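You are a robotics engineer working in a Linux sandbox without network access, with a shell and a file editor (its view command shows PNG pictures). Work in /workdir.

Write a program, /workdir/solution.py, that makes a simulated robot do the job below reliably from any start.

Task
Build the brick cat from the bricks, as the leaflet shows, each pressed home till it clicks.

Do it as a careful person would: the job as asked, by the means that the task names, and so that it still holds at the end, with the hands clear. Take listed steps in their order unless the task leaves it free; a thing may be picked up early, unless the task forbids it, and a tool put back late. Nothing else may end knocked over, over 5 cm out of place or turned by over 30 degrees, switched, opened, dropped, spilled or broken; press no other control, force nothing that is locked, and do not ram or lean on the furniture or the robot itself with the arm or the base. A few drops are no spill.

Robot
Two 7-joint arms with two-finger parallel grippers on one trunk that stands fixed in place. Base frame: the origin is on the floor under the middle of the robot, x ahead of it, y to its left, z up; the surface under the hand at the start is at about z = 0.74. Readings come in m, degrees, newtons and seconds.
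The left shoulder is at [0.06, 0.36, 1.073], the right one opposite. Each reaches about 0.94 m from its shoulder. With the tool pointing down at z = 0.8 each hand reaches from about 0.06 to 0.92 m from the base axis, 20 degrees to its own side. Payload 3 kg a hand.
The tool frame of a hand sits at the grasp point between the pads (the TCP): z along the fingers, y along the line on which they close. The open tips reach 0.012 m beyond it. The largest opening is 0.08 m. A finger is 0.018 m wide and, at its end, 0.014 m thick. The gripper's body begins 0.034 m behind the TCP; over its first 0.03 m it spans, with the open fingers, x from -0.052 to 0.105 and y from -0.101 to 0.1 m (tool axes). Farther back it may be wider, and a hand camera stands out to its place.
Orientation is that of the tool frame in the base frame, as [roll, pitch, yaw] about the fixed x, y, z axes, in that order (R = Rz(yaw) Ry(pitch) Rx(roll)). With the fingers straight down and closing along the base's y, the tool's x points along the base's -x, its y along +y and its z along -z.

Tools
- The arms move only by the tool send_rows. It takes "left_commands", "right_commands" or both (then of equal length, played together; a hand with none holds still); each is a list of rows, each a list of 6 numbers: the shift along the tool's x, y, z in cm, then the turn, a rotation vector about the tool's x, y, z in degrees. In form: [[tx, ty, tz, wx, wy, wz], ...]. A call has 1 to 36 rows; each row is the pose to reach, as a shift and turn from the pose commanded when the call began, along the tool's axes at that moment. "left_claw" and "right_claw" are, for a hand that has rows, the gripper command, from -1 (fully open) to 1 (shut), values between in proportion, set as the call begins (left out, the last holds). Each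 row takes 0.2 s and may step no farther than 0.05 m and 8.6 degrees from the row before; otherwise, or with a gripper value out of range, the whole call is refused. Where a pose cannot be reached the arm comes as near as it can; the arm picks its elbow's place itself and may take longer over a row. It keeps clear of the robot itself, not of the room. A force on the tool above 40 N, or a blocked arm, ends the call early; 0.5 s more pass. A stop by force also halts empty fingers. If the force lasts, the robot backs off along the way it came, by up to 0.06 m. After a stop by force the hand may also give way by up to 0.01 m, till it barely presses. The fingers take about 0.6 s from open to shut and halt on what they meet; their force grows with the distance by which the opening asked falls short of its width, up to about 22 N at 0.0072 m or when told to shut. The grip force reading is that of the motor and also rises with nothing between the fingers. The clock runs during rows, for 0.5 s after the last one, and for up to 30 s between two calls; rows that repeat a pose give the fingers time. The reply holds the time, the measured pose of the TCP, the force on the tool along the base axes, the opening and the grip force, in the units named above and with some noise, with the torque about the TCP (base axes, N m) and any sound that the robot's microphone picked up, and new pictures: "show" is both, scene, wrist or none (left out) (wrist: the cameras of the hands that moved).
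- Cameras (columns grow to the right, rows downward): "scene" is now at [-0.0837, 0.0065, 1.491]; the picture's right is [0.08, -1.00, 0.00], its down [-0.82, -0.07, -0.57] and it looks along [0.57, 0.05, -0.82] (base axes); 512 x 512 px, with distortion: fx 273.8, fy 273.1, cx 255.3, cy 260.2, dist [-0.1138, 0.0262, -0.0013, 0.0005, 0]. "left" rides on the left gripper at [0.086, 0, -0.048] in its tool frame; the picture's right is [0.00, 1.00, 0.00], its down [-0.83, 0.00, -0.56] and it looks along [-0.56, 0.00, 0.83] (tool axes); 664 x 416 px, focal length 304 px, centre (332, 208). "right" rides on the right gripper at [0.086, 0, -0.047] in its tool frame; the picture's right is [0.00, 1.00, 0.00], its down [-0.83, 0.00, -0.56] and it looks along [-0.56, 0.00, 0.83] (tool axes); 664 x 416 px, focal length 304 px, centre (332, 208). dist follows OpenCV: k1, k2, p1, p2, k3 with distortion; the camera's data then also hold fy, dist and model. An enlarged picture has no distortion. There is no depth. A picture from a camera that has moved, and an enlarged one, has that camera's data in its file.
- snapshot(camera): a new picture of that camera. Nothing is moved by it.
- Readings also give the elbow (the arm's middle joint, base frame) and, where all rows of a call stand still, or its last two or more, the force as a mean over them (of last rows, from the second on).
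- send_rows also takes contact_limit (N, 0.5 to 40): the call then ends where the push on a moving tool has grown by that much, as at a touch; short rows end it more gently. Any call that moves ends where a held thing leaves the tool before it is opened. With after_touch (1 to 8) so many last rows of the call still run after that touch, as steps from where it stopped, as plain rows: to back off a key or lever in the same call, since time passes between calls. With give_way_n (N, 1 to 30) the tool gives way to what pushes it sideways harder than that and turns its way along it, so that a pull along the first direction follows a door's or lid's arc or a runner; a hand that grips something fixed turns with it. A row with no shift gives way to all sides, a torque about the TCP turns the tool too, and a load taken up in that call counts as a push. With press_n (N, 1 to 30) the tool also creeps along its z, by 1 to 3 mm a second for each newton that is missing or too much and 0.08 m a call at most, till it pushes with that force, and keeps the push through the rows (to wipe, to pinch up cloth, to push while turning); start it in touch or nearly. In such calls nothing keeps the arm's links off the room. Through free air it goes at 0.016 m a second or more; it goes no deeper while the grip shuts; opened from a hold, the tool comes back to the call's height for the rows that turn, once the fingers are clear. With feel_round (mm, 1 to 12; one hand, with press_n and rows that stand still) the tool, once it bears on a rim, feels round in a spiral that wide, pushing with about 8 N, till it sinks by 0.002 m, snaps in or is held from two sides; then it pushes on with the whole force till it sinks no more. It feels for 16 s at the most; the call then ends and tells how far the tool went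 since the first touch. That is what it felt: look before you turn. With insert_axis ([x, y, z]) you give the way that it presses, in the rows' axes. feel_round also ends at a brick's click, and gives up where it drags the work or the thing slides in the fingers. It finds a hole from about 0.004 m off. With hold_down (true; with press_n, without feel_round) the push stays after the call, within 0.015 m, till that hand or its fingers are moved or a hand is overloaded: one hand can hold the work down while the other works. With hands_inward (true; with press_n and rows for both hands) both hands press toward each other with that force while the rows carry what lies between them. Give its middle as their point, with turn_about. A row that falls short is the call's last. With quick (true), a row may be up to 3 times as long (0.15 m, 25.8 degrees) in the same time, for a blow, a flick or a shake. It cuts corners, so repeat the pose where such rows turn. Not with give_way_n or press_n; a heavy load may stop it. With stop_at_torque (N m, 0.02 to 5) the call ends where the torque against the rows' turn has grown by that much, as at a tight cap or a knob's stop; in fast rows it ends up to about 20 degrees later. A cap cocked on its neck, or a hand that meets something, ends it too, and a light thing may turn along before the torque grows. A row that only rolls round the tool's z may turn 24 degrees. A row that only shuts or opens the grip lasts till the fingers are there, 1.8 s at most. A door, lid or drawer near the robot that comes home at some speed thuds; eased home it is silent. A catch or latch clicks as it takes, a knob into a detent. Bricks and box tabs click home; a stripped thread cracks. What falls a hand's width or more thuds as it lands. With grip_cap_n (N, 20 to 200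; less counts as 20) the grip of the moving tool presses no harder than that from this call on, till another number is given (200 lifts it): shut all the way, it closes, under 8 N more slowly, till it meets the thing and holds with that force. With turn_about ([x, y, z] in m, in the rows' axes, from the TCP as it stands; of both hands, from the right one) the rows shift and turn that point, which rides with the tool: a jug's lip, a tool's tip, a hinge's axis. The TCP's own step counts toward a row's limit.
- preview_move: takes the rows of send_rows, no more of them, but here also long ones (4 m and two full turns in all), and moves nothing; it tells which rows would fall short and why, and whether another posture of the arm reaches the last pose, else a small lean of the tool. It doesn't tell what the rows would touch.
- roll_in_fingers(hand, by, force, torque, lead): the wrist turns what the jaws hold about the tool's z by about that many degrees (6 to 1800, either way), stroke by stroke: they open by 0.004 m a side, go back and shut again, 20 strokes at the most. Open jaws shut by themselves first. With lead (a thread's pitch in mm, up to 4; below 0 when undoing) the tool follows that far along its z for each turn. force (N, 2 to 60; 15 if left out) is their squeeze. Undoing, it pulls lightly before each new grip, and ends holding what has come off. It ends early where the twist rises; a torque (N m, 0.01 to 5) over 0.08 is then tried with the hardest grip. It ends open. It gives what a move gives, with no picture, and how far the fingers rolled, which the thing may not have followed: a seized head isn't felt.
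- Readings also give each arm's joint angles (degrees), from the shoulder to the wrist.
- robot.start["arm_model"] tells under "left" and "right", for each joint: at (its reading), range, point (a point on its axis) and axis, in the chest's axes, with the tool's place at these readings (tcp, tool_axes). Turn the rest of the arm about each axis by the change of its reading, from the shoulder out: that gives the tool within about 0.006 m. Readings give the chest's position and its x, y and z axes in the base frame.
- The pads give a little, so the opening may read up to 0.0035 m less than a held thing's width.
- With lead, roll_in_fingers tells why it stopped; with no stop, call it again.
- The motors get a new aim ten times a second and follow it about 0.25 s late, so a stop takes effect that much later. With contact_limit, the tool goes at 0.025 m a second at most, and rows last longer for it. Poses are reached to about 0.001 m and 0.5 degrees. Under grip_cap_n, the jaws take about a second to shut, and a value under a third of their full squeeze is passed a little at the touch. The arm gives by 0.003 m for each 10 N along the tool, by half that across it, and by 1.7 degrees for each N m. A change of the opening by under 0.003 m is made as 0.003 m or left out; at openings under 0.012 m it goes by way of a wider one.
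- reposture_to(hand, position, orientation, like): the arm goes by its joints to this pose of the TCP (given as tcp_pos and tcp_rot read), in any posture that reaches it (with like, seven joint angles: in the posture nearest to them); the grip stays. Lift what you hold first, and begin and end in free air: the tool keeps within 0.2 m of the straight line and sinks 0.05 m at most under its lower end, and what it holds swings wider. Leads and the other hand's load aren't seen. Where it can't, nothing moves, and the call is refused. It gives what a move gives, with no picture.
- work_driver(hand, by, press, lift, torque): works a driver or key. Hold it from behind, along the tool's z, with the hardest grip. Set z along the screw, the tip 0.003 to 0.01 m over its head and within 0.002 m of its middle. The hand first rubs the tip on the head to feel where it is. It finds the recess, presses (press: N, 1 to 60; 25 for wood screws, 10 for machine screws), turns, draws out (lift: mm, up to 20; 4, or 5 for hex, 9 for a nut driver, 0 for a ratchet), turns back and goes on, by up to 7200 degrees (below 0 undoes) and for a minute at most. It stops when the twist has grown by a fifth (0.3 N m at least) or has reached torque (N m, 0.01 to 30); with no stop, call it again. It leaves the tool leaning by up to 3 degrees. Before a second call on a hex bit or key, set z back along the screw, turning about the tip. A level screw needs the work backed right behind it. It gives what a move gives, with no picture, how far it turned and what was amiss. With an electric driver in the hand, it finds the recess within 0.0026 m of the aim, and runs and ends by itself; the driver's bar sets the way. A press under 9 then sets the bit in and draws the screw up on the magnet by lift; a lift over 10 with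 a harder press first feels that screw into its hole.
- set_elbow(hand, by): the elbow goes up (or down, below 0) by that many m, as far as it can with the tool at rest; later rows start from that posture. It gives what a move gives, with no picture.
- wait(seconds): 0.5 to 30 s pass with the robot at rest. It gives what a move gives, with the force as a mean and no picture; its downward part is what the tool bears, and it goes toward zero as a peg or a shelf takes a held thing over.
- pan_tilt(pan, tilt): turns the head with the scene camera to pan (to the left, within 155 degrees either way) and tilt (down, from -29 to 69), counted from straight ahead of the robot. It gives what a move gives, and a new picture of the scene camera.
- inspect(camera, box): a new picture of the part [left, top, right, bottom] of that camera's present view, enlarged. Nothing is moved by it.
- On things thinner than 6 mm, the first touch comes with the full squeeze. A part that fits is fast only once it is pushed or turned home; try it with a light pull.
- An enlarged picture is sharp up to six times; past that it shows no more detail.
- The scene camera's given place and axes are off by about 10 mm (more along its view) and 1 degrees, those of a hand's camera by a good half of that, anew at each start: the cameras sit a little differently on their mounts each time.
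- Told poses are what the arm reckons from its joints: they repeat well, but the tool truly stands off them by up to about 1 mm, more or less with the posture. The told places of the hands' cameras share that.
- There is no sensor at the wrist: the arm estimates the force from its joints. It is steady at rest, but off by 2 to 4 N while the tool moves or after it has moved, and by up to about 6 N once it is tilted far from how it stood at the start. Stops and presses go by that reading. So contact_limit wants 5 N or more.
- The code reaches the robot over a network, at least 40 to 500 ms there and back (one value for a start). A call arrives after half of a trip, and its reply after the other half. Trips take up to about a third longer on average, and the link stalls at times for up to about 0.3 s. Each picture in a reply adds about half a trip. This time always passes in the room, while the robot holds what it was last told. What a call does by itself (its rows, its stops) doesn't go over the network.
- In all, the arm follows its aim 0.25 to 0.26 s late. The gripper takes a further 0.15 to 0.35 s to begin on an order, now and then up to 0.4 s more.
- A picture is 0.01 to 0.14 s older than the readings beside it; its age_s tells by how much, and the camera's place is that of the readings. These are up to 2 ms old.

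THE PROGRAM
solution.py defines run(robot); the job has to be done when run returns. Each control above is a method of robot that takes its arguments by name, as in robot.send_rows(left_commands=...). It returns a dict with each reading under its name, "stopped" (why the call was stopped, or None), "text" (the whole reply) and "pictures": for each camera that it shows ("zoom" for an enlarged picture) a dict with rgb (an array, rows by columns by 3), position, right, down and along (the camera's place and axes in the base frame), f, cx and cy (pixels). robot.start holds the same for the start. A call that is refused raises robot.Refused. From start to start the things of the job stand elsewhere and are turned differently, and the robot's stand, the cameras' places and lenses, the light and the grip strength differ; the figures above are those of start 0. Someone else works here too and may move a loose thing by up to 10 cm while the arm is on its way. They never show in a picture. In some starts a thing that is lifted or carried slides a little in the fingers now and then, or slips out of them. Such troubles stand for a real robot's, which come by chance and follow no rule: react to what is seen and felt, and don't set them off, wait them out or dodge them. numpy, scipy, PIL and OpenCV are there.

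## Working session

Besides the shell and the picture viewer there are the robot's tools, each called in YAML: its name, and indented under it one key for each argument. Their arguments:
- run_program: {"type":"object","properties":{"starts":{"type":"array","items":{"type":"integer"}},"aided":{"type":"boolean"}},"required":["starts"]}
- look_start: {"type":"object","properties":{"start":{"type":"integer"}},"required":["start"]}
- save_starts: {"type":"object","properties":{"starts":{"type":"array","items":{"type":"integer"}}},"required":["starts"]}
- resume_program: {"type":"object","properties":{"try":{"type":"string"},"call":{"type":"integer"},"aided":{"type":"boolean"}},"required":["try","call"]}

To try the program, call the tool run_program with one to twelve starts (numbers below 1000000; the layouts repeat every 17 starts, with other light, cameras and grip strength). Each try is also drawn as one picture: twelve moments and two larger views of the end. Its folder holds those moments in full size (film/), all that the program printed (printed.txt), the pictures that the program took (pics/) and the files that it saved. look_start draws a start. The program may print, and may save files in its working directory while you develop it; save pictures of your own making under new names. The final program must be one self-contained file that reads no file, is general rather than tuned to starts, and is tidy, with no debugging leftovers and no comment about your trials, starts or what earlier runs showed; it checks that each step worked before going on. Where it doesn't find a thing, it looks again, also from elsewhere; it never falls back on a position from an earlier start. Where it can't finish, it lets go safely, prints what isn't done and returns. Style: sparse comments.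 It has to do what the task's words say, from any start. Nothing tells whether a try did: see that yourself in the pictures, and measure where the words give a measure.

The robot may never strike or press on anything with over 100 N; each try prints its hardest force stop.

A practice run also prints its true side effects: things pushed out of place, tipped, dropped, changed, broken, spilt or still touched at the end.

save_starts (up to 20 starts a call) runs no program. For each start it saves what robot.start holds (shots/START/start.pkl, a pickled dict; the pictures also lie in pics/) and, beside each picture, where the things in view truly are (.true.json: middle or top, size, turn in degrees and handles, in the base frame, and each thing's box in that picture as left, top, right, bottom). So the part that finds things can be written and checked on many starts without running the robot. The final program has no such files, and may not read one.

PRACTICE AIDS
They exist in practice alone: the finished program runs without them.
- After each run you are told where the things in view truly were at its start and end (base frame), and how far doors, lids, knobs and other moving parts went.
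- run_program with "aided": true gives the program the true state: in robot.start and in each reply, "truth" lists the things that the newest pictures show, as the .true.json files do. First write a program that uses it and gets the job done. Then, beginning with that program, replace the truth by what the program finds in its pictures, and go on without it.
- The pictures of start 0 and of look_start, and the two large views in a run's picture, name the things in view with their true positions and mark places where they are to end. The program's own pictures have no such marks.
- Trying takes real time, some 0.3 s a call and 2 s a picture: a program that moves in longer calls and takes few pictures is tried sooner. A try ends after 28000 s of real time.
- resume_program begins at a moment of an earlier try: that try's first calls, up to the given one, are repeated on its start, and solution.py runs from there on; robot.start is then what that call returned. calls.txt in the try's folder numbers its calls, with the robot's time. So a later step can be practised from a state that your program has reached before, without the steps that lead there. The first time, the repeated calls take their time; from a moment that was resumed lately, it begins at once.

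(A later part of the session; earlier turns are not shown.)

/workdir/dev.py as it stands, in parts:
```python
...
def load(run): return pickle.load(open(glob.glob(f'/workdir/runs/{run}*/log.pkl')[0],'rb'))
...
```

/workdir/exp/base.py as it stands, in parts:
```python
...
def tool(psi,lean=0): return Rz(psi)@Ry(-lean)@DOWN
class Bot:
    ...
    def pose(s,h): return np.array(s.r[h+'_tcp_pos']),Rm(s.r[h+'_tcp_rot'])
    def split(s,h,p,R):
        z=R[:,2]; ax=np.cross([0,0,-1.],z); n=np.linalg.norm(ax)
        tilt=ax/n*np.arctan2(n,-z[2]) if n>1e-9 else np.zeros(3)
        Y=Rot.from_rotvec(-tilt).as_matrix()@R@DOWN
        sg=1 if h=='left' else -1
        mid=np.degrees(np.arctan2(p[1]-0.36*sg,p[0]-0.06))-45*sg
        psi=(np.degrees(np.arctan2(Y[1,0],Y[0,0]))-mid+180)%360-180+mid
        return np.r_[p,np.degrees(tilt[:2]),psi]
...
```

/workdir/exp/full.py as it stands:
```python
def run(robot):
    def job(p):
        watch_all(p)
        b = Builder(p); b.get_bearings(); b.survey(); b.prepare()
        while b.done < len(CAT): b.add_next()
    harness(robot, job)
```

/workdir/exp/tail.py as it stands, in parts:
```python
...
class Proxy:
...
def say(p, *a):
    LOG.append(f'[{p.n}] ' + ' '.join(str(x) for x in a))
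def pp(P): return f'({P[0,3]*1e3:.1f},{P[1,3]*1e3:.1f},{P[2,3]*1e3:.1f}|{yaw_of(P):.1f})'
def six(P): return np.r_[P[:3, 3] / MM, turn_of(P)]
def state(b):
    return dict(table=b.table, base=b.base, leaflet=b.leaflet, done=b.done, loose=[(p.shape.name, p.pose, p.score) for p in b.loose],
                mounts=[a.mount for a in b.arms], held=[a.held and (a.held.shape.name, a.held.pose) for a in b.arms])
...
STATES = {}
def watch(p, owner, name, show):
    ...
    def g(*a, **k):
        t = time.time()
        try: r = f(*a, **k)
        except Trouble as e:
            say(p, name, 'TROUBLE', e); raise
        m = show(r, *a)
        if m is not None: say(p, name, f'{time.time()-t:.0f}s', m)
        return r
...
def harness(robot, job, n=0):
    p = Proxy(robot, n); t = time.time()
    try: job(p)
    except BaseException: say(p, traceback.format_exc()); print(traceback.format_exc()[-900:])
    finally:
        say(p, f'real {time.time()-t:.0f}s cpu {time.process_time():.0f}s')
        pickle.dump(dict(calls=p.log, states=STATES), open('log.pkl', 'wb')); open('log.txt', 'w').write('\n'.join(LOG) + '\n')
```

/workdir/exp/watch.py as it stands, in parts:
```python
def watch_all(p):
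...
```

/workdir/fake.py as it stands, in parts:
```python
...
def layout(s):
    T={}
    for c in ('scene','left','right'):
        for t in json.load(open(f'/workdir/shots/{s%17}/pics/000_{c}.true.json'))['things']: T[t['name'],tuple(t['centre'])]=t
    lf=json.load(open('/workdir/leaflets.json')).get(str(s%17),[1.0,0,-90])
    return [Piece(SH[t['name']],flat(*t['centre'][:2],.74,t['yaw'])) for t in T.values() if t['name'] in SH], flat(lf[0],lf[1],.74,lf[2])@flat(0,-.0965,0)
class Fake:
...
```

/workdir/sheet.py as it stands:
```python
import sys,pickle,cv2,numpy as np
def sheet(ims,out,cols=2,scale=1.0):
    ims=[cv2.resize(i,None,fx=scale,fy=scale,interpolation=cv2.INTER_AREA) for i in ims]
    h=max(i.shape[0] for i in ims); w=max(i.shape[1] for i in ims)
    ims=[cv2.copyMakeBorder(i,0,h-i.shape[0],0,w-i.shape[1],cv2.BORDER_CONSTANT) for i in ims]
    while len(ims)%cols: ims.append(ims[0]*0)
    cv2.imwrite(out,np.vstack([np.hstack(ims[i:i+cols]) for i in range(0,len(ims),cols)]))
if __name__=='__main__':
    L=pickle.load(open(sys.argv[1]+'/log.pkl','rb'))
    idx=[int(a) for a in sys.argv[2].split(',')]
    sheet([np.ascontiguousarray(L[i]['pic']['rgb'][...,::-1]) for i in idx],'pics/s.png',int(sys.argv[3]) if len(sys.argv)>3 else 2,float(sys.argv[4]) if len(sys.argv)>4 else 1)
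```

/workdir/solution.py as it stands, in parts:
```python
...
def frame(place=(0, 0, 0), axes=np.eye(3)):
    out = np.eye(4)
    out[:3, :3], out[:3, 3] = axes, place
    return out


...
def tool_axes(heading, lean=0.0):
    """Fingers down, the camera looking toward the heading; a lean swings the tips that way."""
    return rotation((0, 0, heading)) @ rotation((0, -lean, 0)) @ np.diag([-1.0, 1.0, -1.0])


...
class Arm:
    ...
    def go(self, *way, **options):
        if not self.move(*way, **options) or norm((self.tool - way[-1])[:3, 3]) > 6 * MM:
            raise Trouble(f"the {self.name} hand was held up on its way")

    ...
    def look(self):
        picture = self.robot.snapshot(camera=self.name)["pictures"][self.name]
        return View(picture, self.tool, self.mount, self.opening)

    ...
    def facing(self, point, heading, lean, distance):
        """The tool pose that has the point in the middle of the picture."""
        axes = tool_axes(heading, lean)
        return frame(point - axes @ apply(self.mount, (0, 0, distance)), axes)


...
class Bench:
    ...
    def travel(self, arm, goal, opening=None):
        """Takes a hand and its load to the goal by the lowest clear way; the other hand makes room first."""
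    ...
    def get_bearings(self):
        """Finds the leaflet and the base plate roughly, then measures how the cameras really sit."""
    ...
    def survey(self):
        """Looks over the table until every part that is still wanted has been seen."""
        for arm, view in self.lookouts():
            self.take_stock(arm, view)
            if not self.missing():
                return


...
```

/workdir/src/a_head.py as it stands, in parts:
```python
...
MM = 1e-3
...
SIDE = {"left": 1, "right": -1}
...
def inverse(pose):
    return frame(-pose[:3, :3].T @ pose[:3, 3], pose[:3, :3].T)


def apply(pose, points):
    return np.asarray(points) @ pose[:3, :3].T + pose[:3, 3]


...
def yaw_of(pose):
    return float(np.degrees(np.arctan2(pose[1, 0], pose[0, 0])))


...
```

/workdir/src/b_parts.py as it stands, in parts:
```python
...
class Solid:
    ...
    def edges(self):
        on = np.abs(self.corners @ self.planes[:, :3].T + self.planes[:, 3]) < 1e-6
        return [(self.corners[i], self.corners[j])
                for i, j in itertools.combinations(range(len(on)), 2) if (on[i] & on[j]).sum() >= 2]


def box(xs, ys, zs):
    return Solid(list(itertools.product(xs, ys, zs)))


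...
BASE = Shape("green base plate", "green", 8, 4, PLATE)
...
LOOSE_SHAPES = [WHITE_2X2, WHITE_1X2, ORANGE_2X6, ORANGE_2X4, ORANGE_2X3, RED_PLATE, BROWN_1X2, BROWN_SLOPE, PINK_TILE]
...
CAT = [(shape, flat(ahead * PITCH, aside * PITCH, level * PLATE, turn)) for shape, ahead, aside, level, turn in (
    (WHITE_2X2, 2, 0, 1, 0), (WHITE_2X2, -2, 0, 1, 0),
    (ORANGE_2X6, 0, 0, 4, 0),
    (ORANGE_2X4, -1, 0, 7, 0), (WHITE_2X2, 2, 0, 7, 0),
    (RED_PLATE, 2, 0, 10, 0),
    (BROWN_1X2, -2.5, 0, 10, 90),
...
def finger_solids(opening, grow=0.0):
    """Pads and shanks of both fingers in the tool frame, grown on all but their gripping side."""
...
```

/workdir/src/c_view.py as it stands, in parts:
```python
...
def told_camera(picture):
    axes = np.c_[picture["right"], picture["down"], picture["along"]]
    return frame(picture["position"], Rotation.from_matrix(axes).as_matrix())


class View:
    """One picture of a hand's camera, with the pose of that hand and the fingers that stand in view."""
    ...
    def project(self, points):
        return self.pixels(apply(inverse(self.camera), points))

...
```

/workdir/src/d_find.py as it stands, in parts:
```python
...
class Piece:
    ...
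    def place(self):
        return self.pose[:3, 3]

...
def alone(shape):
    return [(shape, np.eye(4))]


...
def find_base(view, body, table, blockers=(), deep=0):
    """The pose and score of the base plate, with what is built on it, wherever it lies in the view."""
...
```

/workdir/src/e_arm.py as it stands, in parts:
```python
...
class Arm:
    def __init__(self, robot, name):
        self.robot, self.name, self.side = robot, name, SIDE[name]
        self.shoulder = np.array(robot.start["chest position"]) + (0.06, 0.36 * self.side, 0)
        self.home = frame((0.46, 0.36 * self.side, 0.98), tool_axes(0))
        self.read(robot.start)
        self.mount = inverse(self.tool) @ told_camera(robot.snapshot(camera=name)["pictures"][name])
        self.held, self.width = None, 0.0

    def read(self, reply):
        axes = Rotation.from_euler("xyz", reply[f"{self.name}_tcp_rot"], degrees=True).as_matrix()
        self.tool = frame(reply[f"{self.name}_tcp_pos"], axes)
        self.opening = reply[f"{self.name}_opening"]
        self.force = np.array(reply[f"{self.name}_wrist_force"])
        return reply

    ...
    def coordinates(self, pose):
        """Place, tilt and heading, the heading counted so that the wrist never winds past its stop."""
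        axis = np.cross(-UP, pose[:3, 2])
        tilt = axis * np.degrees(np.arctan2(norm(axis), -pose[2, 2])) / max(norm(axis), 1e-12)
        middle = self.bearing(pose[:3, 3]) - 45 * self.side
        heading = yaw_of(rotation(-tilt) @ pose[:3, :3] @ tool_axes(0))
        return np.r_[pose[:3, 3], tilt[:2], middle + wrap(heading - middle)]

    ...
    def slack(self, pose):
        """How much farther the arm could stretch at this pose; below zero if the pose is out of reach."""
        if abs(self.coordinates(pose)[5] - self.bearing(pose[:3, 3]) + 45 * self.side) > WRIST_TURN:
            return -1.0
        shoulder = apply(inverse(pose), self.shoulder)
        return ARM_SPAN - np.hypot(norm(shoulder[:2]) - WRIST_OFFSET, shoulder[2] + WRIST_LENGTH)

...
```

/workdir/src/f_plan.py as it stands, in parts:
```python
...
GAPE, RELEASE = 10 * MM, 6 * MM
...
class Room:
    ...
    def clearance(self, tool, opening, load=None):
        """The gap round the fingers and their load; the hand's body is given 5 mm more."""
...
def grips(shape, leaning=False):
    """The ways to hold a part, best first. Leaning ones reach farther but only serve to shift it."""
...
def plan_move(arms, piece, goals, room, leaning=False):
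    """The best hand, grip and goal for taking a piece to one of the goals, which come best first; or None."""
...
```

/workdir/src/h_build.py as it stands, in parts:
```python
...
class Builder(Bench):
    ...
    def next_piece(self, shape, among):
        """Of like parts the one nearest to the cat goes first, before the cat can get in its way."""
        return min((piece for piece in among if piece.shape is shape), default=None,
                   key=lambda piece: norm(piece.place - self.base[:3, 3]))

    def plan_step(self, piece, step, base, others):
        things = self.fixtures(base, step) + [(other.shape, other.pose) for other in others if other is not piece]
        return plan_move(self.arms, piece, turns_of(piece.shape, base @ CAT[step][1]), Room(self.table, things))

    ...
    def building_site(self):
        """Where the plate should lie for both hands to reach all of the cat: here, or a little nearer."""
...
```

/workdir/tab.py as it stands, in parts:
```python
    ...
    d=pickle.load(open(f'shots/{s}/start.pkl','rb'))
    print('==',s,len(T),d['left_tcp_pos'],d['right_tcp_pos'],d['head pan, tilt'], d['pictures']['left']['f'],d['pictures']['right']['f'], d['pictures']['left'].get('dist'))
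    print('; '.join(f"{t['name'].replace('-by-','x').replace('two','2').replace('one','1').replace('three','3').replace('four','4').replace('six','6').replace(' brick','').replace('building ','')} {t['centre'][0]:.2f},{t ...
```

```bash
cd /workdir; cat > tp.py <<'E'
import sys; sys.argv=sys.argv[:1]+sys.argv[1:]
exec(open('/workdir/fake.py').read().split("if __name__")[0])
def bench(lay):
    r=Fake(lay); b=Builder(r); b.base=r.base.pose; b.leaflet=r.leaflet; b.loose=[Piece(p.shape,p.pose) for p in r.pieces[1:]]; return b
if __name__=='__main__':
  for lay in range(17):
    b=bench(lay); site=b.building_site(); out=f'{lay} shift {(site-b.base)[:2,3]/MM}'; left=list(b.loose)
    if site is not b.base:
        q=Piece(BASE,b.base); pl=plan_move(b.arms,q,[site],b.room(q),True); out+=f' {pl and round(pl.cost,1)}'
    for step in range(13):
        q=b.next_piece(CAT[step][0],left); t=time.time(); pl=b.plan_step(q,step,site,left); left.remove(q)
        if not pl:
            room=b.room(q); c=[(min(a.slack(q.pose@g.tool),room.clearance(q.pose@g.tool,g.width+GAPE)-1.2*MM),-g.cost,a.slack(q.pose@g.tool),a,g) for g in grips(q.shape,True) for a in b.arms if a.slack(q.pose@g.tool)>-.03]
            ok=[x for x in c if x[0]>0]; x=max(ok,key=lambda x:x[1]) if ok else max(c,key=lambda x:x[0])
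            out+=f'\n    {step} {q.shape.name} {q.place[:2]} n={len(ok)} m={x[0]/MM:.1f} slack={x[2]/MM:.1f} best slack {max(y[2] for y in c)/MM:.1f} cost {-x[1]:.1f} {x[3].coordinates(q.pose@x[4].tool)[3:].round()} {x[4].tool[:3,3]/MM}'
        elif pl.cost>9: out+=f' [{step} cost {pl.cost:.0f}]'
    print(out)
E
python - <<'E'
import json
exec(open('/workdir/fake.py').read().split("if __name__")[0])
L=json.load(open('/workdir/leaflets.json'))
for s in range(17):
    if str(s) not in L:
        P,_=layout(s); L[str(s)]=[round(max(p.place[0] for p in P if abs(p.place[1])<.25)+.06+.0965,3),0,-90]
json.dump(L,open('/workdir/leaflets.json','w'))
E
time python tp.py
```

```text
0 shift [-35.   0.] 2.6
    2 orange 2x6 brick [ 0.79 -0.2 ] n=7 m=1.2 slack=69.4 best slack 97.2 cost 13.6 [ 8. -3. 70.] [-40.     0.    16.14]
    11 brown sloped brick [0.63 0.12] n=580 m=9.7 slack=36.4 best slack 219.3 cost 0.9 [  0.  -0. 112.] [-5.  0. 15.]
    12 brown sloped brick [0.68 0.16] n=467 m=14.2 slack=130.9 best slack 177.4 cost 0.9 [ 0. -0. 83.] [-5.  0. 15.]
1 shift [0. 0.]
    0 white 2x2 brick [ 0.79 -0.03] n=151 m=4.6 slack=5.0 best slack 64.9 cost 3.6 [-1. -8. -4.] [ 0.    0.   16.14]
    2 orange 2x6 brick [ 0.79 -0.23] n=70 m=1.5 slack=42.0 best slack 82.3 cost 7.2 [ 0. -0. 98.] [-24.   0.  15.]
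    3 orange 2x4 brick [ 0.79 -0.12] n=47 m=1.5 slack=24.6 best slack 100.4 cost 3.9 [ 0. -0. 15.] [ 0.  8. 15.]
    7 orange 2x3 brick [0.88 0.3 ] n=8 m=0.9 slack=0.9 best slack 39.0 cost 12.3 [-10. -13. -62.] [ 4.   -0.   20.93]
    11 brown sloped brick [0.59 0.05] n=1091 m=19.4 slack=163.8 best slack 204.5 cost 0.9 [ 0. -0. 53.] [-5.  0. 15.]
2 shift [0. 0.]
    4 white 2x2 brick [0.9  0.19] n=3 m=0.4 slack=0.4 best slack 11.7 cost 11.8 [  -4.  -22. -191.] [ 0.  12.  22.5]
    7 orange 2x3 brick [0.91 0.31] n=7 m=5.6 slack=11.4 best slack 22.4 cost 15.6 [  -4.  -29. -200.] [ 0.    0.   22.35]
    11 brown sloped brick [0.67 0.12] n=691 m=19.4 slack=120.7 best slack 169.6 cost 0.9 [ 0. -0. 81.] [-5.  0. 15.]
    12 brown sloped brick [0.75 0.1 ] n=459 m=19.4 slack=44.1 best slack 84.0 cost 0.9 [ 0. -0. 69.] [-5.  0. 15.]
3 shift [0. 0.]
    7 orange 2x3 brick [0.89 0.24] n=2 m=0.3 slack=4.9 best slack 21.5 cost 13.8 [   6.  -22. -148.] [ 0.    0.   22.25]
    10 pink tile [ 0.76 -0.1 ] n=86 m=14.3 slack=35.4 best slack 97.9 cost 0.5 [  0.  -0. -81.] [ 0.  0. 13.]
    12 brown sloped brick [0.65 0.18] n=259 m=8.7 slack=163.2 best slack 221.9 cost 0.9 [  0.  -0. -77.] [-5.  0. 15.]
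4 shift [-14.  14.] 1.5
    0 white 2x2 brick [ 0.81 -0.03] n=18 m=1.4 slack=4.0 best slack 51.9 cost 6.6 [ 4. -7. 29.] [ 0.   12.   16.14]
    2 orange 2x6 brick [ 0.79 -0.2 ] n=234 m=2.3 slack=57.4 best slack 77.1 cost 6.8 [  1.  -7. -82.] [ 0.    0.   19.15]
    7 orange 2x3 brick [0.84 0.26] n=51 m=1.4 slack=3.5 best slack 76.0 cost 5.6 [ 0. -0.  1.] [ 0. 12. 20.]
    11 brown sloped brick [0.73 0.09] n=283 m=19.4 slack=56.9 best slack 114.6 cost 0.9 [  0.  -0. -88.] [-5.  0. 15.]
    12 brown sloped brick [0.76 0.17] n=257 m=7.1 slack=57.1 best slack 111.7 cost 0.9 [  0.  -0. -85.] [-5.  0. 15.]
5 shift [0. 0.]
    7 orange 2x3 brick [0.85 0.25] n=54 m=4.2 slack=10.0 best slack 69.1 cost 4.0 [-1. -8. -5.] [ 0.    0.   16.14]
6 shift [0. 0.]
    2 orange 2x6 brick [ 0.81 -0.13] n=11 m=0.1 slack=28.1 best slack 49.7 cost 11.6 [ -3. -13.  78.] [ 0.    0.   22.52]
    7 orange 2x3 brick [0.83 0.16] n=31 m=4.2 slack=8.0 best slack 68.3 cost 4.0 [-1. -8. -6.] [ 0.    0.   16.14]
7 shift [-35.  14.] 2.6
    7 orange 2x3 brick [0.9  0.29] n=34 m=6.9 slack=6.9 best slack 25.1 cost 10.0 [  10.  -26. -158.] [ 0.    0.   17.82]
8 shift [-35.  21.] 5.4
    2 orange 2x6 brick [ 0.85 -0.08] n=1 m=0.7 slack=0.7 best slack 5.6 cost 21.6 [ -3. -13.  78.] [-40.     0.    22.52]
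    7 orange 2x3 brick [0.86 0.24] n=71 m=1.1 slack=1.1 best slack 57.4 cost 5.0 [-0. -8. -2.] [ 0.    4.   16.14] [11 cost 10]
    12 brown sloped brick [0.74 0.17] n=220 m=19.4 slack=76.3 best slack 131.9 cost 0.9 [  0.  -0. -84.] [-5.  0. 15.]
9 shift [0. 0.]
    2 orange 2x6 brick [ 0.84 -0.16] n=0 m=-7.4 slack=27.2 best slack 27.2 cost 21.6 [ -1. -13.  85.] [-40.     0.    22.52]
    7 orange 2x3 brick [0.86 0.29] n=94 m=0.0 slack=0.0 best slack 63.3 cost 6.8 [  1.  -7. -81.] [ 0.    0.   19.15]
    11 brown sloped brick [0.61 0.1 ] n=755 m=19.4 slack=166.3 best slack 209.5 cost 0.9 [ 0. -0. 73.] [-5.  0. 15.]
10 shift [0. 0.]
    1 white 2x2 brick [0.82 0.1 ] n=47 m=1.5 slack=1.5 best slack 43.3 cost 6.6 [ 5. -6. 38.] [ 0.   12.   16.14]
    4 white 2x2 brick [0.84 0.23] n=107 m=8.0 slack=14.9 best slack 74.9 cost 3.6 [ -3.  -8. -19.] [ 0.    0.   16.14]
    6 brown 1x2 brick [ 0.77 -0.04] n=251 m=2.3 slack=2.3 best slack 68.1 cost 0.9 [ 0. -0. 52.] [ 0.  0. 15.]
    7 orange 2x3 brick [0.87 0.32] n=38 m=2.7 slack=2.7 best slack 54.5 cost 6.0 [-1. -8. -7.] [ 0.    8.   16.14]
    11 brown sloped brick [0.72 0.1 ] n=605 m=19.4 slack=65.7 best slack 114.5 cost 0.9 [ 0. -0. 80.] [-5.  0. 15.]
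    12 brown sloped brick [0.58 0.17] n=512 m=19.4 slack=41.0 best slack 277.8 cost 0.9 [  0.  -0. 105.] [-5.  0. 15.]
11 shift [0. 0.]
    0 white 2x2 brick [0.82 0.09] n=196 m=3.8 slack=3.8 best slack 64.5 cost 3.6 [  -0.   -8. -183.] [ 0.    0.   16.14]
    2 orange 2x6 brick [ 0.82 -0.09] n=83 m=0.7 slack=0.7 best slack 19.1 cost 9.2 [ 10.  -5. -75.] [ 0.    0.   20.25]
    11 brown sloped brick [0.75 0.11] n=509 m=16.9 slack=45.1 best slack 94.4 cost 0.9 [ 0. -0. 82.] [-5.  0. 15.]
    12 brown sloped brick [0.66 0.27] n=267 m=5.6 slack=170.0 best slack 234.1 cost 0.9 [  0.  -0. -55.] [-5.  0. 15.]
12 shift [-28.  14.] 1.5
    2 orange 2x6 brick [ 0.77 -0.19] n=0 m=-6.4 slack=79.6 best slack 95.6 cost 21.6 [  0. -13. -88.] [40.   -0.   22.52]
    4 white 2x2 brick [0.77 0.1 ] n=8 m=0.2 slack=70.2 best slack 106.8 cost 11.3 [ -2. -16. -30.] [ 0.    0.   20.93]
    7 orange 2x3 brick [0.89 0.26] n=0 m=-3.2 slack=-3.2 best slack 37.7 cost 16.6 [  2. -13. -79.] [20.   -0.   22.52]
13 shift [0. 0.]
    2 orange 2x6 brick [ 0.78 -0.17] n=22 m=0.4 slack=82.0 best slack 87.9 cost 11.6 [  1. -13. -85.] [ 0.    0.   22.52]
    7 orange 2x3 brick [0.88 0.29] n=35 m=3.7 slack=3.7 best slack 26.1 cost 11.3 [   8.  -15. -128.] [ 0.    0.   20.93]
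    11 brown sloped brick [0.77 0.19] n=135 m=10.1 slack=46.2 best slack 114.3 cost 0.9 [  0.  -0. -54.] [-5.  0. 15.]
14 shift [-35.  21.] 1.5
    2 orange 2x6 brick [ 0.84 -0.14] n=0 m=-7.4 slack=1.3 best slack 20.4 cost 21.6 [  0. -13. -88.] [40.   -0.   22.52] [4 cost 9]
    7 orange 2x3 brick [0.87 0.27] n=30 m=1.0 slack=1.0 best slack 53.0 cost 6.0 [ -2.  -8. -11.] [ 0.    8.   16.14]
    10 pink tile [ 0.66 -0.15] n=45 m=15.4 slack=141.5 best slack 197.2 cost 0.8 [ 0. -0. -5.] [ 0.  0. 13.]
    12 brown sloped brick [0.66 0.18] n=280 m=19.4 slack=152.0 best slack 217.0 cost 0.9 [  0.  -0. -62.] [-5.  0. 15.]
15 shift [-14.  -7.] 1.6
    2 orange 2x6 brick [ 0.79 -0.19] n=9 m=0.1 slack=55.6 best slack 76.3 cost 17.2 [ -6.  -9. -78.] [32.   -0.   20.25]
    7 orange 2x3 brick [0.9 0.3] n=4 m=3.0 slack=3.0 best slack 6.5 cost 13.7 [ -1. -16. -28.] [ 0.    8.   21.87]
    11 brown sloped brick [0.62 0.07] n=584 m=25.7 slack=79.5 best slack 205.7 cost 0.9 [ 0. -0. 95.] [-5.  0. 15.]
    12 brown sloped brick [0.56 0.21] n=465 m=19.4 slack=25.6 best slack 302.4 cost 0.9 [  0.  -0. 101.] [-5.  0. 15.]
16 shift [-21.  14.] 1.5
    2 orange 2x6 brick [ 0.84 -0.06] n=0 m=-5.4 slack=-2.9 best slack 2.8 cost 17.6 [ -0. -13.  89.] [-24.     0.    22.52]
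    7 orange 2x3 brick [0.93 0.28] n=0 m=-24.9 slack=-24.9 best slack -24.9 cost 14.7 [ -1. -16. -28.] [ 0.   12.   21.87]
real	1m2.433s
user	1m2.083s
sys	0m0.342s
```

```bash
cd /workdir; ls -la pics | head -30; ls runs/003_start1/pics runs/004_start1/pics runs/002_start1/pics | grep -v json | tr '\n' ' '
```

```text
total 16196
drwxr-xr-x 2 agent agent    4096 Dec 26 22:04 .
drwxr-xr-x 8 agent agent    4096 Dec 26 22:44 ..
-rw-r--r-- 1 agent agent 6369334 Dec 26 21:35 leaf.png
-rw-r--r-- 1 agent agent 1966038 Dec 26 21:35 leaf_a.png
-rw-r--r-- 1 agent agent 1918740 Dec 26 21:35 leaf_b.png
-rw-r--r-- 1 agent agent 1067012 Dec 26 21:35 leaf_c.png
-rw-r--r-- 1 agent agent 1012705 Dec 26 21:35 leaf_d.png
-rw-r--r-- 1 agent agent 2244267 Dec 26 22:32 s.png
-rw-r--r-- 1 agent agent 1985627 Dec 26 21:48 sheet.png
runs/002_start1/pics: 000_left.png 000_right.png 000_scene.png  runs/003_start1/pics: 000_left.png 000_right.png 000_scene.png 001_scene.png 002_zoom.png  runs/004_start1/pics: 000_left.png 000_right.png 000_scene.png 001_right.png 001_scene.png 002_zoom.png 003_zoom.png 004_zoom.png 005_zoom.png 006_zoom.png 007_zoom.png 008_zoom.png 009_zoom.png 010_zoom.png 011_zoom.png 012_zoom.png 013_zoom.png 015_zoom.png 
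```

```bash
cd /workdir; python -c "
import cv2
a=cv2.imread('pics/leaf.png'); print(a.shape); h,w=a.shape[:2]; b=a[int(h*.6):]; cv2.imwrite('pics/s.png',cv2.resize(b,(1700,int(1700*b.shape[0]/w)),interpolation=cv2.INTER_AREA))"
```

```text
(1782, 2520, 3)
```

View /workdir/pics/s.png

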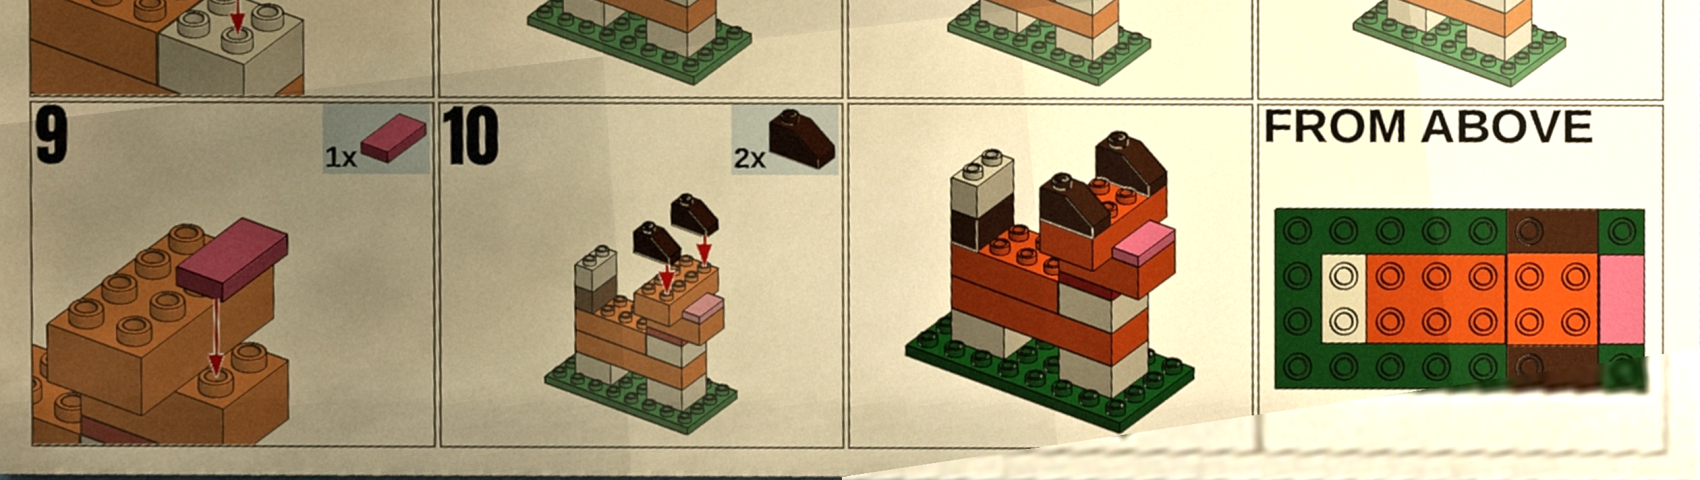

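```bash
cd /workdir
cat > exp/survey.py <<'E'
def run(robot):
    def job(p):
        watch_all(p)
        b = Builder(p); b.get_bearings(); b.survey(); STATES[p.n] = state(b)
        if abs(b.base[0, 3] - .742) < .004 and abs(b.base[1, 3] - .012) < .004:
            L, R = b.arms; b.travel(R, R.home); b.travel(L, L.home)
            L.go(L.facing(np.array([.56, -.12, .97]), -90, 56, .36))
            for hd in (0, -90, 90):
                R.go(frame((.56, -.12, .93), tool_axes(hd))); L.look(); say(p, 'hand')
    harness(robot, job)
E
cat src/*.py exp/tail.py exp/watch.py exp/survey.py > solution.py
```

```text
(no output)
```

run_program:
  starts: [0,8,9,14]

```text
start 0: the program ran to its end; ended at 178 s after 75 calls; force stops 0; side effects: none; picture: runs/012_start0/film.png
truly, at the start (base frame, m): green base plate middle [0.742, 0.012, 0.745], turned -93.0 degrees; white two-by-two brick middle [0.607, -0.114, 0.752], turned 96.0 degrees; white two-by-two brick middle [0.581, 0.075, 0.752], turned 66.0 degrees; orange two-by-six brick middle [0.787, -0.196, 0.752], turned 70.0 degrees; orange two-by-four brick middle [0.711, -0.271, 0.752], turned 79.0 degrees; white two-by-two brick middle [0.789, 0.192, 0.752], turned 101.0 degrees; red two-by-two building plate middle [0.735, 0.241, 0.745], turned 86.0 degrees; brown one-by-two brick middle [0.688, -0.137, 0.752], turned 78.0 degrees; orange two-by-three brick middle [0.835, 0.289, 0.752], turned 80.0 degrees; white one-by-two brick middle [0.597, 0.302, 0.752], turned 121.0 degrees; orange two-by-four brick middle [0.714, 0.325, 0.752], turned -99.0 degrees; pink one-by-two building tile middle [0.636, -0.257, 0.743], turned -81.0 degrees; brown one-by-two sloped brick middle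 [0.677, 0.161, 0.752], turned 83.0 degrees; brown one-by-two sloped brick middle [0.633, 0.119, 0.752], turned 112.0 degrees
truly, at the end (base frame, m): green base plate middle [0.742, 0.012, 0.745], turned -93.0 degrees; white two-by-two brick middle [0.607, -0.114, 0.752], turned 96.0 degrees; white two-by-two brick middle [0.581, 0.075, 0.752], turned 66.0 degrees; orange two-by-six brick middle [0.787, -0.196, 0.752], turned 70.0 degrees; orange two-by-four brick middle [0.711, -0.271, 0.752], turned 79.0 degrees; white two-by-two brick middle [0.789, 0.192, 0.752], turned 101.0 degrees; red two-by-two building plate middle [0.735, 0.241, 0.745], turned 86.0 degrees; brown one-by-two brick middle [0.688, -0.137, 0.752], turned 78.0 degrees; white one-by-two brick middle [0.597, 0.302, 0.752], turned 121.0 degrees; orange two-by-four brick middle [0.714, 0.325, 0.752], turned -99.0 degrees; pink one-by-two building tile middle [0.636, -0.257, 0.743], turned -81.0 degrees; brown one-by-two sloped brick middle [0.677, 0.161, 0.752], turned 83.0 degrees; brown one-by-two sloped brick middle [0.633, 0.119, 0.752], turned 112.0 degrees

start 8: the program ran to its end; ended at 129 s after 55 calls; force stops 0; side effects: none; picture: runs/012_start8/film.png
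truly, at the start (base frame, m): green base plate middle [0.755, -0.002, 0.745], turned -83.0 degrees; white two-by-two brick middle [0.66, -0.097, 0.752], turned 123.0 degrees; white two-by-two brick middle [0.64, 0.058, 0.752], turned 103.0 degrees; orange two-by-six brick middle [0.849, -0.078, 0.752], turned 78.0 degrees; orange two-by-four brick middle [0.733, -0.231, 0.752], turned 113.0 degrees; white two-by-two brick middle [0.709, 0.1, 0.752], turned 84.0 degrees; red two-by-two building plate middle [0.807, 0.296, 0.745], turned 67.0 degrees; brown one-by-two brick middle [0.75, -0.155, 0.752], turned 57.0 degrees; orange two-by-three brick middle [0.861, 0.236, 0.752], turned 88.0 degrees; white one-by-two brick middle [0.65, 0.315, 0.752], turned 73.0 degrees; orange two-by-four brick middle [0.707, 0.277, 0.752], turned -81.0 degrees; pink one-by-two building tile middle [0.791, -0.248, 0.743], turned -95.0 degrees; brown one-by-two sloped brick middle [0.651, 0.135, 0.752], turned 120.0 degrees; brown one-by-two sloped brick middle [0.737, 0.171, 0.752], turned 96.0 degrees
truly, at the end (base frame, m): green base plate middle [0.745, -0.057, 0.745], turned -84.0 degrees; white two-by-two brick middle [0.66, -0.097, 0.752], turned 123.0 degrees; white two-by-two brick middle [0.64, 0.058, 0.752], turned 103.0 degrees; orange two-by-six brick middle [0.849, -0.078, 0.752], turned 78.0 degrees; orange two-by-four brick middle [0.733, -0.231, 0.752], turned 113.0 degrees; white two-by-two brick middle [0.709, 0.1, 0.752], turned 84.0 degrees; red two-by-two building plate middle [0.807, 0.296, 0.745], turned 67.0 degrees; brown one-by-two brick middle [0.75, -0.155, 0.752], turned 57.0 degrees; orange two-by-three brick middle [0.861, 0.236, 0.752], turned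 88.0 degrees; white one-by-two brick middle [0.65, 0.315, 0.752], turned 73.0 degrees; orange two-by-four brick middle [0.707, 0.277, 0.752], turned -81.0 degrees; pink one-by-two building tile middle [0.791, -0.248, 0.743], turned -95.0 degrees; brown one-by-two sloped brick middle [0.651, 0.135, 0.752], turned 120.0 degrees; brown one-by-two sloped brick middle [0.737, 0.171, 0.752], turned 96.0 degrees; leaflet middle [1.031, 0.134, 0.873], turned -86.0 degrees

start 9: the program ran to its end; ended at 14 s after 8 calls; force stops 0; side effects: none; picture: runs/012_start9/film.png
truly, at the start (base frame, m): green base plate middle [0.703, -0.017, 0.745], turned -75.0 degrees; white two-by-two brick middle [0.619, -0.062, 0.752], turned 103.0 degrees; white two-by-two brick middle [0.791, 0.09, 0.752], turned 116.0 degrees; orange two-by-six brick middle [0.841, -0.159, 0.752], turned 85.0 degrees; orange two-by-four brick middle [0.744, -0.253, 0.752], turned 84.0 degrees; white two-by-two brick middle [0.811, 0.154, 0.752], turned 65.0 degrees; red two-by-two building plate middle [0.703, 0.243, 0.745], turned 86.0 degrees; brown one-by-two brick middle [0.67, -0.133, 0.752], turned 61.0 degrees; orange two-by-three brick middle [0.862, 0.294, 0.752], turned 99.0 degrees; white one-by-two brick middle [0.586, 0.175, 0.752], turned 109.0 degrees; orange two-by-four brick middle [0.723, 0.315, 0.752], turned -83.0 degrees; pink one-by-two building tile middle [0.634, -0.225, 0.743], turned -99.0 degrees; brown one-by-two sloped brick middle [0.76, 0.206, 0.752], turned 85.0 degrees; brown one-by-two sloped brick middle [0.614, 0.099, 0.752], turned 73.0 degrees
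truly, at the end (base frame, m): green base plate middle [0.703, -0.017, 0.745], turned -75.0 degrees; white two-by-two brick middle [0.619, -0.062, 0.752], turned 103.0 degrees; white two-by-two brick middle [0.791, 0.09, 0.752], turned 116.0 degrees; orange two-by-six brick middle [0.841, -0.159, 0.752], turned 85.0 degrees; orange two-by-four brick middle [0.744, -0.253, 0.752], turned 84.0 degrees; white two-by-two brick middle [0.811, 0.154, 0.752], turned 65.0 degrees; red two-by-two building plate middle [0.703, 0.243, 0.745], turned 86.0 degrees; brown one-by-two brick middle [0.67, -0.133, 0.752], turned 61.0 degrees; orange two-by-three brick middle [0.862, 0.294, 0.752], turned 99.0 degrees; white one-by-two brick middle [0.586, 0.175, 0.752], turned 109.0 degrees; orange two-by-four brick middle [0.723, 0.315, 0.752], turned -83.0 degrees; pink one-by-two building tile middle [0.634, -0.225, 0.743], turned -99.0 degrees; brown one-by-two sloped brick middle [0.76, 0.206, 0.752], turned 85.0 degrees; brown one-by-two sloped brick middle [0.614, 0.099, 0.752], turned 73.0 degrees; leaflet middle [1.022, 0.047, 0.873], turned -86.0 degrees
Traceback (most recent call last):
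  File "solution.py", line 1246, in harness
    try: job(p)
         ~~~^^^
  File "solution.py", line 1269, in job
    b = Builder(p); b.get_bearings(); b.survey(); STATES[p.n] = state(b)
                    ~~~~~~~~~~~~~~^^
  File "solution.py", line 1236, in g
    try: r = f(*a, **k)
             ~^^^^^^^^^
  File "solution.py", line 920, in get_bearings
    self.calibrate(arm, table_sigma)
    ~~~~~~~~~~~~~~^^^^^^^^^^^^^^^^^^
  File "solution.py", line 950, in calibrate
    raise Trouble(f"the {arm.name} camera's views of the base plate do not agree")
<run_path>.Trouble: the right camera's views of the base plate do not agree

start 14: the program ran to its end; ended at 111 s after 46 calls; force stops 0; side effects: none; picture: runs/012_start14/film.png
truly, at the start (base frame, m): green base plate middle [0.735, -0.032, 0.745], turned -88.0 degrees; white two-by-two brick middle [0.709, -0.184, 0.752], turned 128.0 degrees; white two-by-two brick middle [0.823, 0.168, 0.752], turned 58.0 degrees; orange two-by-six brick middle [0.841, -0.144, 0.752], turned 92.0 degrees; orange two-by-four brick middle [0.782, -0.146, 0.752], turned 97.0 degrees; white two-by-two brick middle [0.709, 0.13, 0.752], turned 95.0 degrees; red two-by-two building plate middle [0.807, 0.249, 0.745], turned 71.0 degrees; brown one-by-two brick middle [0.623, -0.144, 0.752], turned 69.0 degrees; orange two-by-three brick middle [0.87, 0.272, 0.752], turned 79.0 degrees; white one-by-two brick middle [0.77, 0.186, 0.752], turned 104.0 degrees; orange two-by-four brick middle [0.706, 0.269, 0.752], turned -104.0 degrees; pink one-by-two building tile middle [0.661, -0.146, 0.743], turned -95.0 degrees; brown one-by-two sloped brick middle [0.58, 0.086, 0.752], turned 66.0 degrees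; brown one-by-two sloped brick middle [0.657, 0.178, 0.752], turned 118.0 degrees
truly, at the end (base frame, m): green base plate middle [0.735, -0.032, 0.745], turned -88.0 degrees; white two-by-two brick middle [0.709, -0.184, 0.752], turned 128.0 degrees; white two-by-two brick middle [0.823, 0.168, 0.752], turned 58.0 degrees; orange two-by-six brick middle [0.841, -0.144, 0.752], turned 92.0 degrees; orange two-by-four brick middle [0.782, -0.146, 0.752], turned 97.0 degrees; white two-by-two brick middle [0.709, 0.13, 0.752], turned 95.0 degrees; red two-by-two building plate middle [0.807, 0.249, 0.745], turned 71.0 degrees; brown one-by-two brick middle [0.623, -0.144, 0.752], turned 69.0 degrees; orange two-by-three brick middle [0.87, 0.272, 0.752], turned 79.0 degrees; white one-by-two brick middle [0.77, 0.186, 0.752], turned 104.0 degrees; orange two-by-four brick middle [0.706, 0.269, 0.752], turned -104.0 degrees; pink one-by-two building tile middle [0.661, -0.146, 0.743], turned -95.0 degrees; brown one-by-two sloped brick middle [0.58, 0.086, 0.752], turned 66.0 degrees; brown one-by-two sloped brick middle [0.657, 0.178, 0.752], turned 118.0 degrees; leaflet middle [1.02, 0.004, 0.873], turned -97.0 degrees
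```

```bash
cd /workdir; for d in runs/012_*; do echo $d; grep -v "refine\|STATE" $d/log.txt | sed 's/ brick//g' | awk '/find_base/{printf "%s ", $NF; next}{print}' | cut -c1-150; done
```

```text
runs/012_start0
[8] find_leaflet 1s (1041.7,23.4,740.0|-79.0) 0.15
0.52 0.66 0.61 0.66 0.64 [16] fit_mount 0s [-3.94  2.57 -1.85 -0.16  0.18  0.22] (742.5,12.3,742.1|-92.0) 2.49
0.63 0.59 0.64 0.28 [25] fit_mount 0s [ 2.07 -9.01 -7.19 -0.32 -1.13  3.76] (727.8,8.2,737.7|-73.2) 447.94
0.69 0.59 0.66 0.57 [33] fit_mount 0s [ 6.03  3.   -2.45 -0.36 -0.56 -0.28] (741.3,12.8,741.4|87.8) 1.10
[33] find_leaflet 1s (1046.4,20.3,741.4|-81.5) 0.21
[42] take_stock 23s 7 ['brown 1x2', 'orange 2x6', 'white 2x2']
[45] take_stock 13s 8 ['brown 1x2', 'orange 2x6', 'white 2x2']
[53] take_stock 31s 13 ['brown 1x2']
[56] take_stock 12s 13 ['brown 1x2']
[59] take_stock 5s 13 ['brown 1x2']
[61] take_stock 6s 13 ['brown 1x2']
[63] take_stock 4s 13 ['brown 1x2']
[66] take_stock 12s 13 []
[66] survey 167s orange 2x4 (714.3,325.4,741.4|81.7) 0.89; white 2x2 (789.4,191.6,741.4|11.5) 0.94; white 2x2 (580.8,74.6,741.4|65.7) 0.91; red 2x2 pl
[71] hand
[73] hand
[75] hand
[75] real 294s cpu 68s
runs/012_start14
[8] find_leaflet 1s (1038.7,-0.6,740.0|-97.5) 0.22
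0.54 0.59 0.59 0.66 0.62 [16] fit_mount 0s [ 2.37 -3.54  7.84 -0.02 -0.46 -0.14] (734.8,-32.4,741.2|-87.9) 0.78
0.60 0.55 0.64 0.61 [25] fit_mount 0s [ 2.56  3.11  1.57 -0.03 -0.11 -0.27] (734.7,-32.5,741.5|-87.5) 1.66
[25] find_leaflet 1s (1027.7,1.4,741.5|-97.5) 0.22
[34] take_stock 29s 6 ['white 1x2', 'brown 1x2', 'orange 2x6']
[38] take_stock 17s 8 ['brown 1x2', 'orange 2x6', 'white 2x2']
[46] take_stock 28s 13 []
[46] survey 94s orange 2x4 (705.7,268.7,741.5|75.7) 0.83; white 2x2 (709.0,129.7,741.5|5.3) 0.87; white 2x2 (823.0,167.9,741.5|57.6) 0.83; brown slope
[46] real 181s cpu 41s
runs/012_start8
[8] find_leaflet 1s (1032.4,131.1,740.0|-87.0) 0.12
0.53 0.53 0.46 0.66 0.56 [16] fit_mount 0s [ -3.28  75.72 -72.43   0.08  -7.81  10.56] (753.7,-41.2,849.3|-96.2) 53.26
0.54 0.51 0.61 0.58 [24] fit_mount 0s [-2.92 -7.05  2.61 -0.01  0.34  0.46] (744.7,-56.9,741.0|-83.6) 1.50
0.63 0.56 0.62 0.58 [33] fit_mount 0s [ 1.88  7.54  1.78 -0.63  0.32  0.13] (744.5,-56.5,741.2|-83.8) 1.30
[33] find_leaflet 2s (1038.3,134.7,741.2|-86.0) 0.20
[42] take_stock 29s 7 ['red 2x2 plate', 'brown 1x2', 'orange 2x6']
[45] take_stock 15s 8 ['brown 1x2', 'orange 2x6', 'white 2x2']
[52] take_stock 23s 12 ['orange 2x6']
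[55] take_stock 14s 13 []
[55] survey 107s orange 2x4 (706.2,277.2,741.2|99.0) 0.86; orange 2x3 (860.0,235.7,741.2|87.8) 0.89; white 2x2 (640.1,58.7,741.2|13.1) 0.92; white 2x2
[55] real 219s cpu 52s
runs/012_start9
[8] find_leaflet 1s (1025.3,47.7,740.0|-86.0) 0.18
0.60 [8] get_bearings TROUBLE the right camera's views of the base plate do not agree
[8] Traceback (most recent call last):
  File "solution.py", line 1246, in harness
    try: job(p)
         ~~~^^^
  File "solution.py", line 1269, in job
                    ~~~~~~~~~~~~~~^^
  File "solution.py", line 1236, in g
    try: r = f(*a, **k)
             ~^^^^^^^^^
  File "solution.py", line 920, in get_bearings
    self.calibrate(arm, table_sigma)
    ~~~~~~~~~~~~~~^^^^^^^^^^^^^^^^^^
  File "solution.py", line 950, in calibrate
    raise Trouble(f"the {arm.name} camera's views of the base plate do not agree")
<run_path>.Trouble: the right camera's views of the base plate do not agree

[8] real 21s cpu 2s
```

```bash
cd /workdir; cat > dev.py <<'E'
import pickle,glob,sys,time,json,os
exec(''.join(open(f).read() for f in sorted(glob.glob('/workdir/src/*.py'))))
from sheet import sheet
np.set_printoptions(precision=2,suppress=True,linewidth=170)
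def pp(P): return f'({P[0,3]*1e3:.1f},{P[1,3]*1e3:.1f},{P[2,3]*1e3:.1f}|{yaw_of(P):.1f})'
SN={s.name:s for s in LOOSE_SHAPES+[BASE]}
def draw(view,items,k=1,gain=1.0):
    im=cv2.resize(np.clip(view.rgb[...,::-1]*gain,0,255).astype(np.uint8),None,fx=k,fy=k,interpolation=cv2.INTER_CUBIC)
    for j,(s,pose) in enumerate(items):
        for u,v in view.project(apply(pose,s.points)): cv2.circle(im,(int(((u+.5)*k-.5)*16),int(((v+.5)*k-.5)*16)),12,[(255,0,255),(0,255,255),(255,255,0)][j%3],-1,cv2.LINE_AA,4)
    return im
def wire(im,view,solids,at,col=(0,255,0)):
    for s in solids:
        for a,b in s.edges(): cv2.line(im,*[tuple(int(q) for q in view.project(apply(at,z))) for z in (a,b)],col)
class Run:
    def __init__(s,name):
        s.dir=glob.glob(f'/workdir/runs/{name}')[0]; d=pickle.load(open(s.dir+'/log.pkl','rb')); s.calls,s.states=d['calls'],d['states']; s.first=min(s.calls)
    def state(s,n=1e9): return s.states[max([k for k in s.states if k<=n] or [min(s.states)])]
    def reading(s,n):
        while 'left_tcp_pos' not in s.calls[n][2]: n-=1
        return s.calls[n][2]
    def tool(s,n,h): r=s.reading(n); return frame(r[h+'_tcp_pos'],Rotation.from_euler('xyz',r[h+'_tcp_rot'],degrees=True).as_matrix())
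    def picture(s,n):
        (k,p),=s.calls[n][2]['pictures'].items(); f=f'{s.dir}/pics/{n:03d}_{k}.png'
        return dict(p,rgb=cv2.imread(f)[...,::-1])
    def view(s,n,nominal=False):
        h=s.calls[n][1]['camera']; p=s.picture(n); T=s.tool(n,h)
        return View(p,T,inverse(T)@told_camera(p) if nominal or not s.states else s.state(n)['mounts'][list(SIDE).index(h)],s.reading(n)[h+'_opening'])
    def pics(s,kind=None): return [n for n,c in s.calls.items() if c[0] in ((kind,) if kind else ('snapshot','inspect'))]
E
cat > t5.py <<'E'
from dev import *
r=Run('012_start0'); ims=[]
for n in (71,73,75):
    v=r.view(n); im=draw(v,[]); T=r.tool(n,'right'); wire(im,v,finger_solids(.08)+[box((-0.052, 0.105), (-0.101, 0.101), (-0.064, -0.034))],T); ims.append(im)
v=r.view(25,True); P,sc=find_base(v,alone(BASE),.742,deep=18); ims.append(draw(v,[(BASE,P)]))
r=Run('012_start9')
for n in (5,8):
    try: v=r.view(n,True)
    except Exception: v=r.view(n-1,True)
    P,sc=find_base(v,alone(BASE),.74,deep=18); print(pp(P),sc); ims.append(draw(v,[(BASE,P)]))
sheet(ims,'pics/s.png')
E
python t5.py
```

```text
[ WARN:0@0.251] global loadsave.cpp:275 findDecoder imread_('/workdir/runs/012_start0/pics/071_left.png'): can't open/read file: check file path/integrity
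Traceback (most recent call last):
  File "/workdir/t5.py", line 4, in <module>
    v=r.view(n); im=draw(v,[]); T=r.tool(n,'right'); wire(im,v,finger_solids(.08)+[box((-0.052, 0.105), (-0.101, 0.101), (-0.064, -0.034))],T); ims.append(im)
  File "/workdir/dev.py", line 27, in view
    h=s.calls[n][1]['camera']; p=s.picture(n); T=s.tool(n,h)
                                 ~~~~~~~~~^^^
  File "/workdir/dev.py", line 25, in picture
    return dict(p,rgb=cv2.imread(f)[...,::-1])
                      ~~~~~~~~~~~~~^^^^^^^^^^
TypeError: 'NoneType' object is not subscriptable
```

```bash
cd /workdir; ls runs/012_start0/pics | grep png | tr '\n' ' '; ls runs/012_start14/pics | grep -c png; du -sh runs/012_start0/*; tail -3 runs/012_start0/calls.txt; ls runs/008_start17/pics | grep -c png
```

```text
000_left.png 000_right.png 000_scene.png 001_left.png 002_right.png 006_left.png 010_right.png 013_right.png 015_right.png 018_right.png 020_right.png 024_left.png 027_left.png 029_left.png 032_left.png 035_left.png 037_left.png 040_left.png 042_left.png 045_left.png 046_zoom.png 048_zoom.png 049_zoom.png 050_zoom.png 051_zoom.png 052_zoom.png 053_zoom.png 056_left.png 057_zoom.png 062_right.png 063_zoom.png 065_zoom.png 066_zoom.png 067_zoom.png 068_zoom.png 071_right.png 072_zoom.png 077_left.png 080_left.png 083_left.png 085_left.png 087_zoom.png 093_left.png 096_left.png 098_left.png 32
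4.0K	runs/012_start0/calls.txt
2.3M	runs/012_start0/film
1.3M	runs/012_start0/film.png
112K	runs/012_start0/log.pkl
4.0K	runs/012_start0/log.txt
18M	runs/012_start0/pics
0	runs/012_start0/printed.txt
64K	runs/012_start0/solution.py
73 172.5 s snapshot
74 178.0 s send_rows
75 178.2 s snapshot
30
```

```bash
cd /workdir; python - <<'E'
s=open('dev.py').read()
s=s.replace("""f=f'{s.dir}/pics/{n:03d}_{k}.png'""","""fs=sorted(glob.glob(s.dir+'/pics/*.png'),key=lambda f:int(os.path.basename(f).split('_')[0])); f=fs[s.pics().index(n)-len(s.pics())]; assert k in os.path.basename(f)""")
open('dev.py','w').write(s)
E
python t5.py
```

```text
(1293.2,483.5,715.7|27.8) 1.0327709164825039
(700.7,-19.6,740.0|105.4) 0.6468151208609211
```

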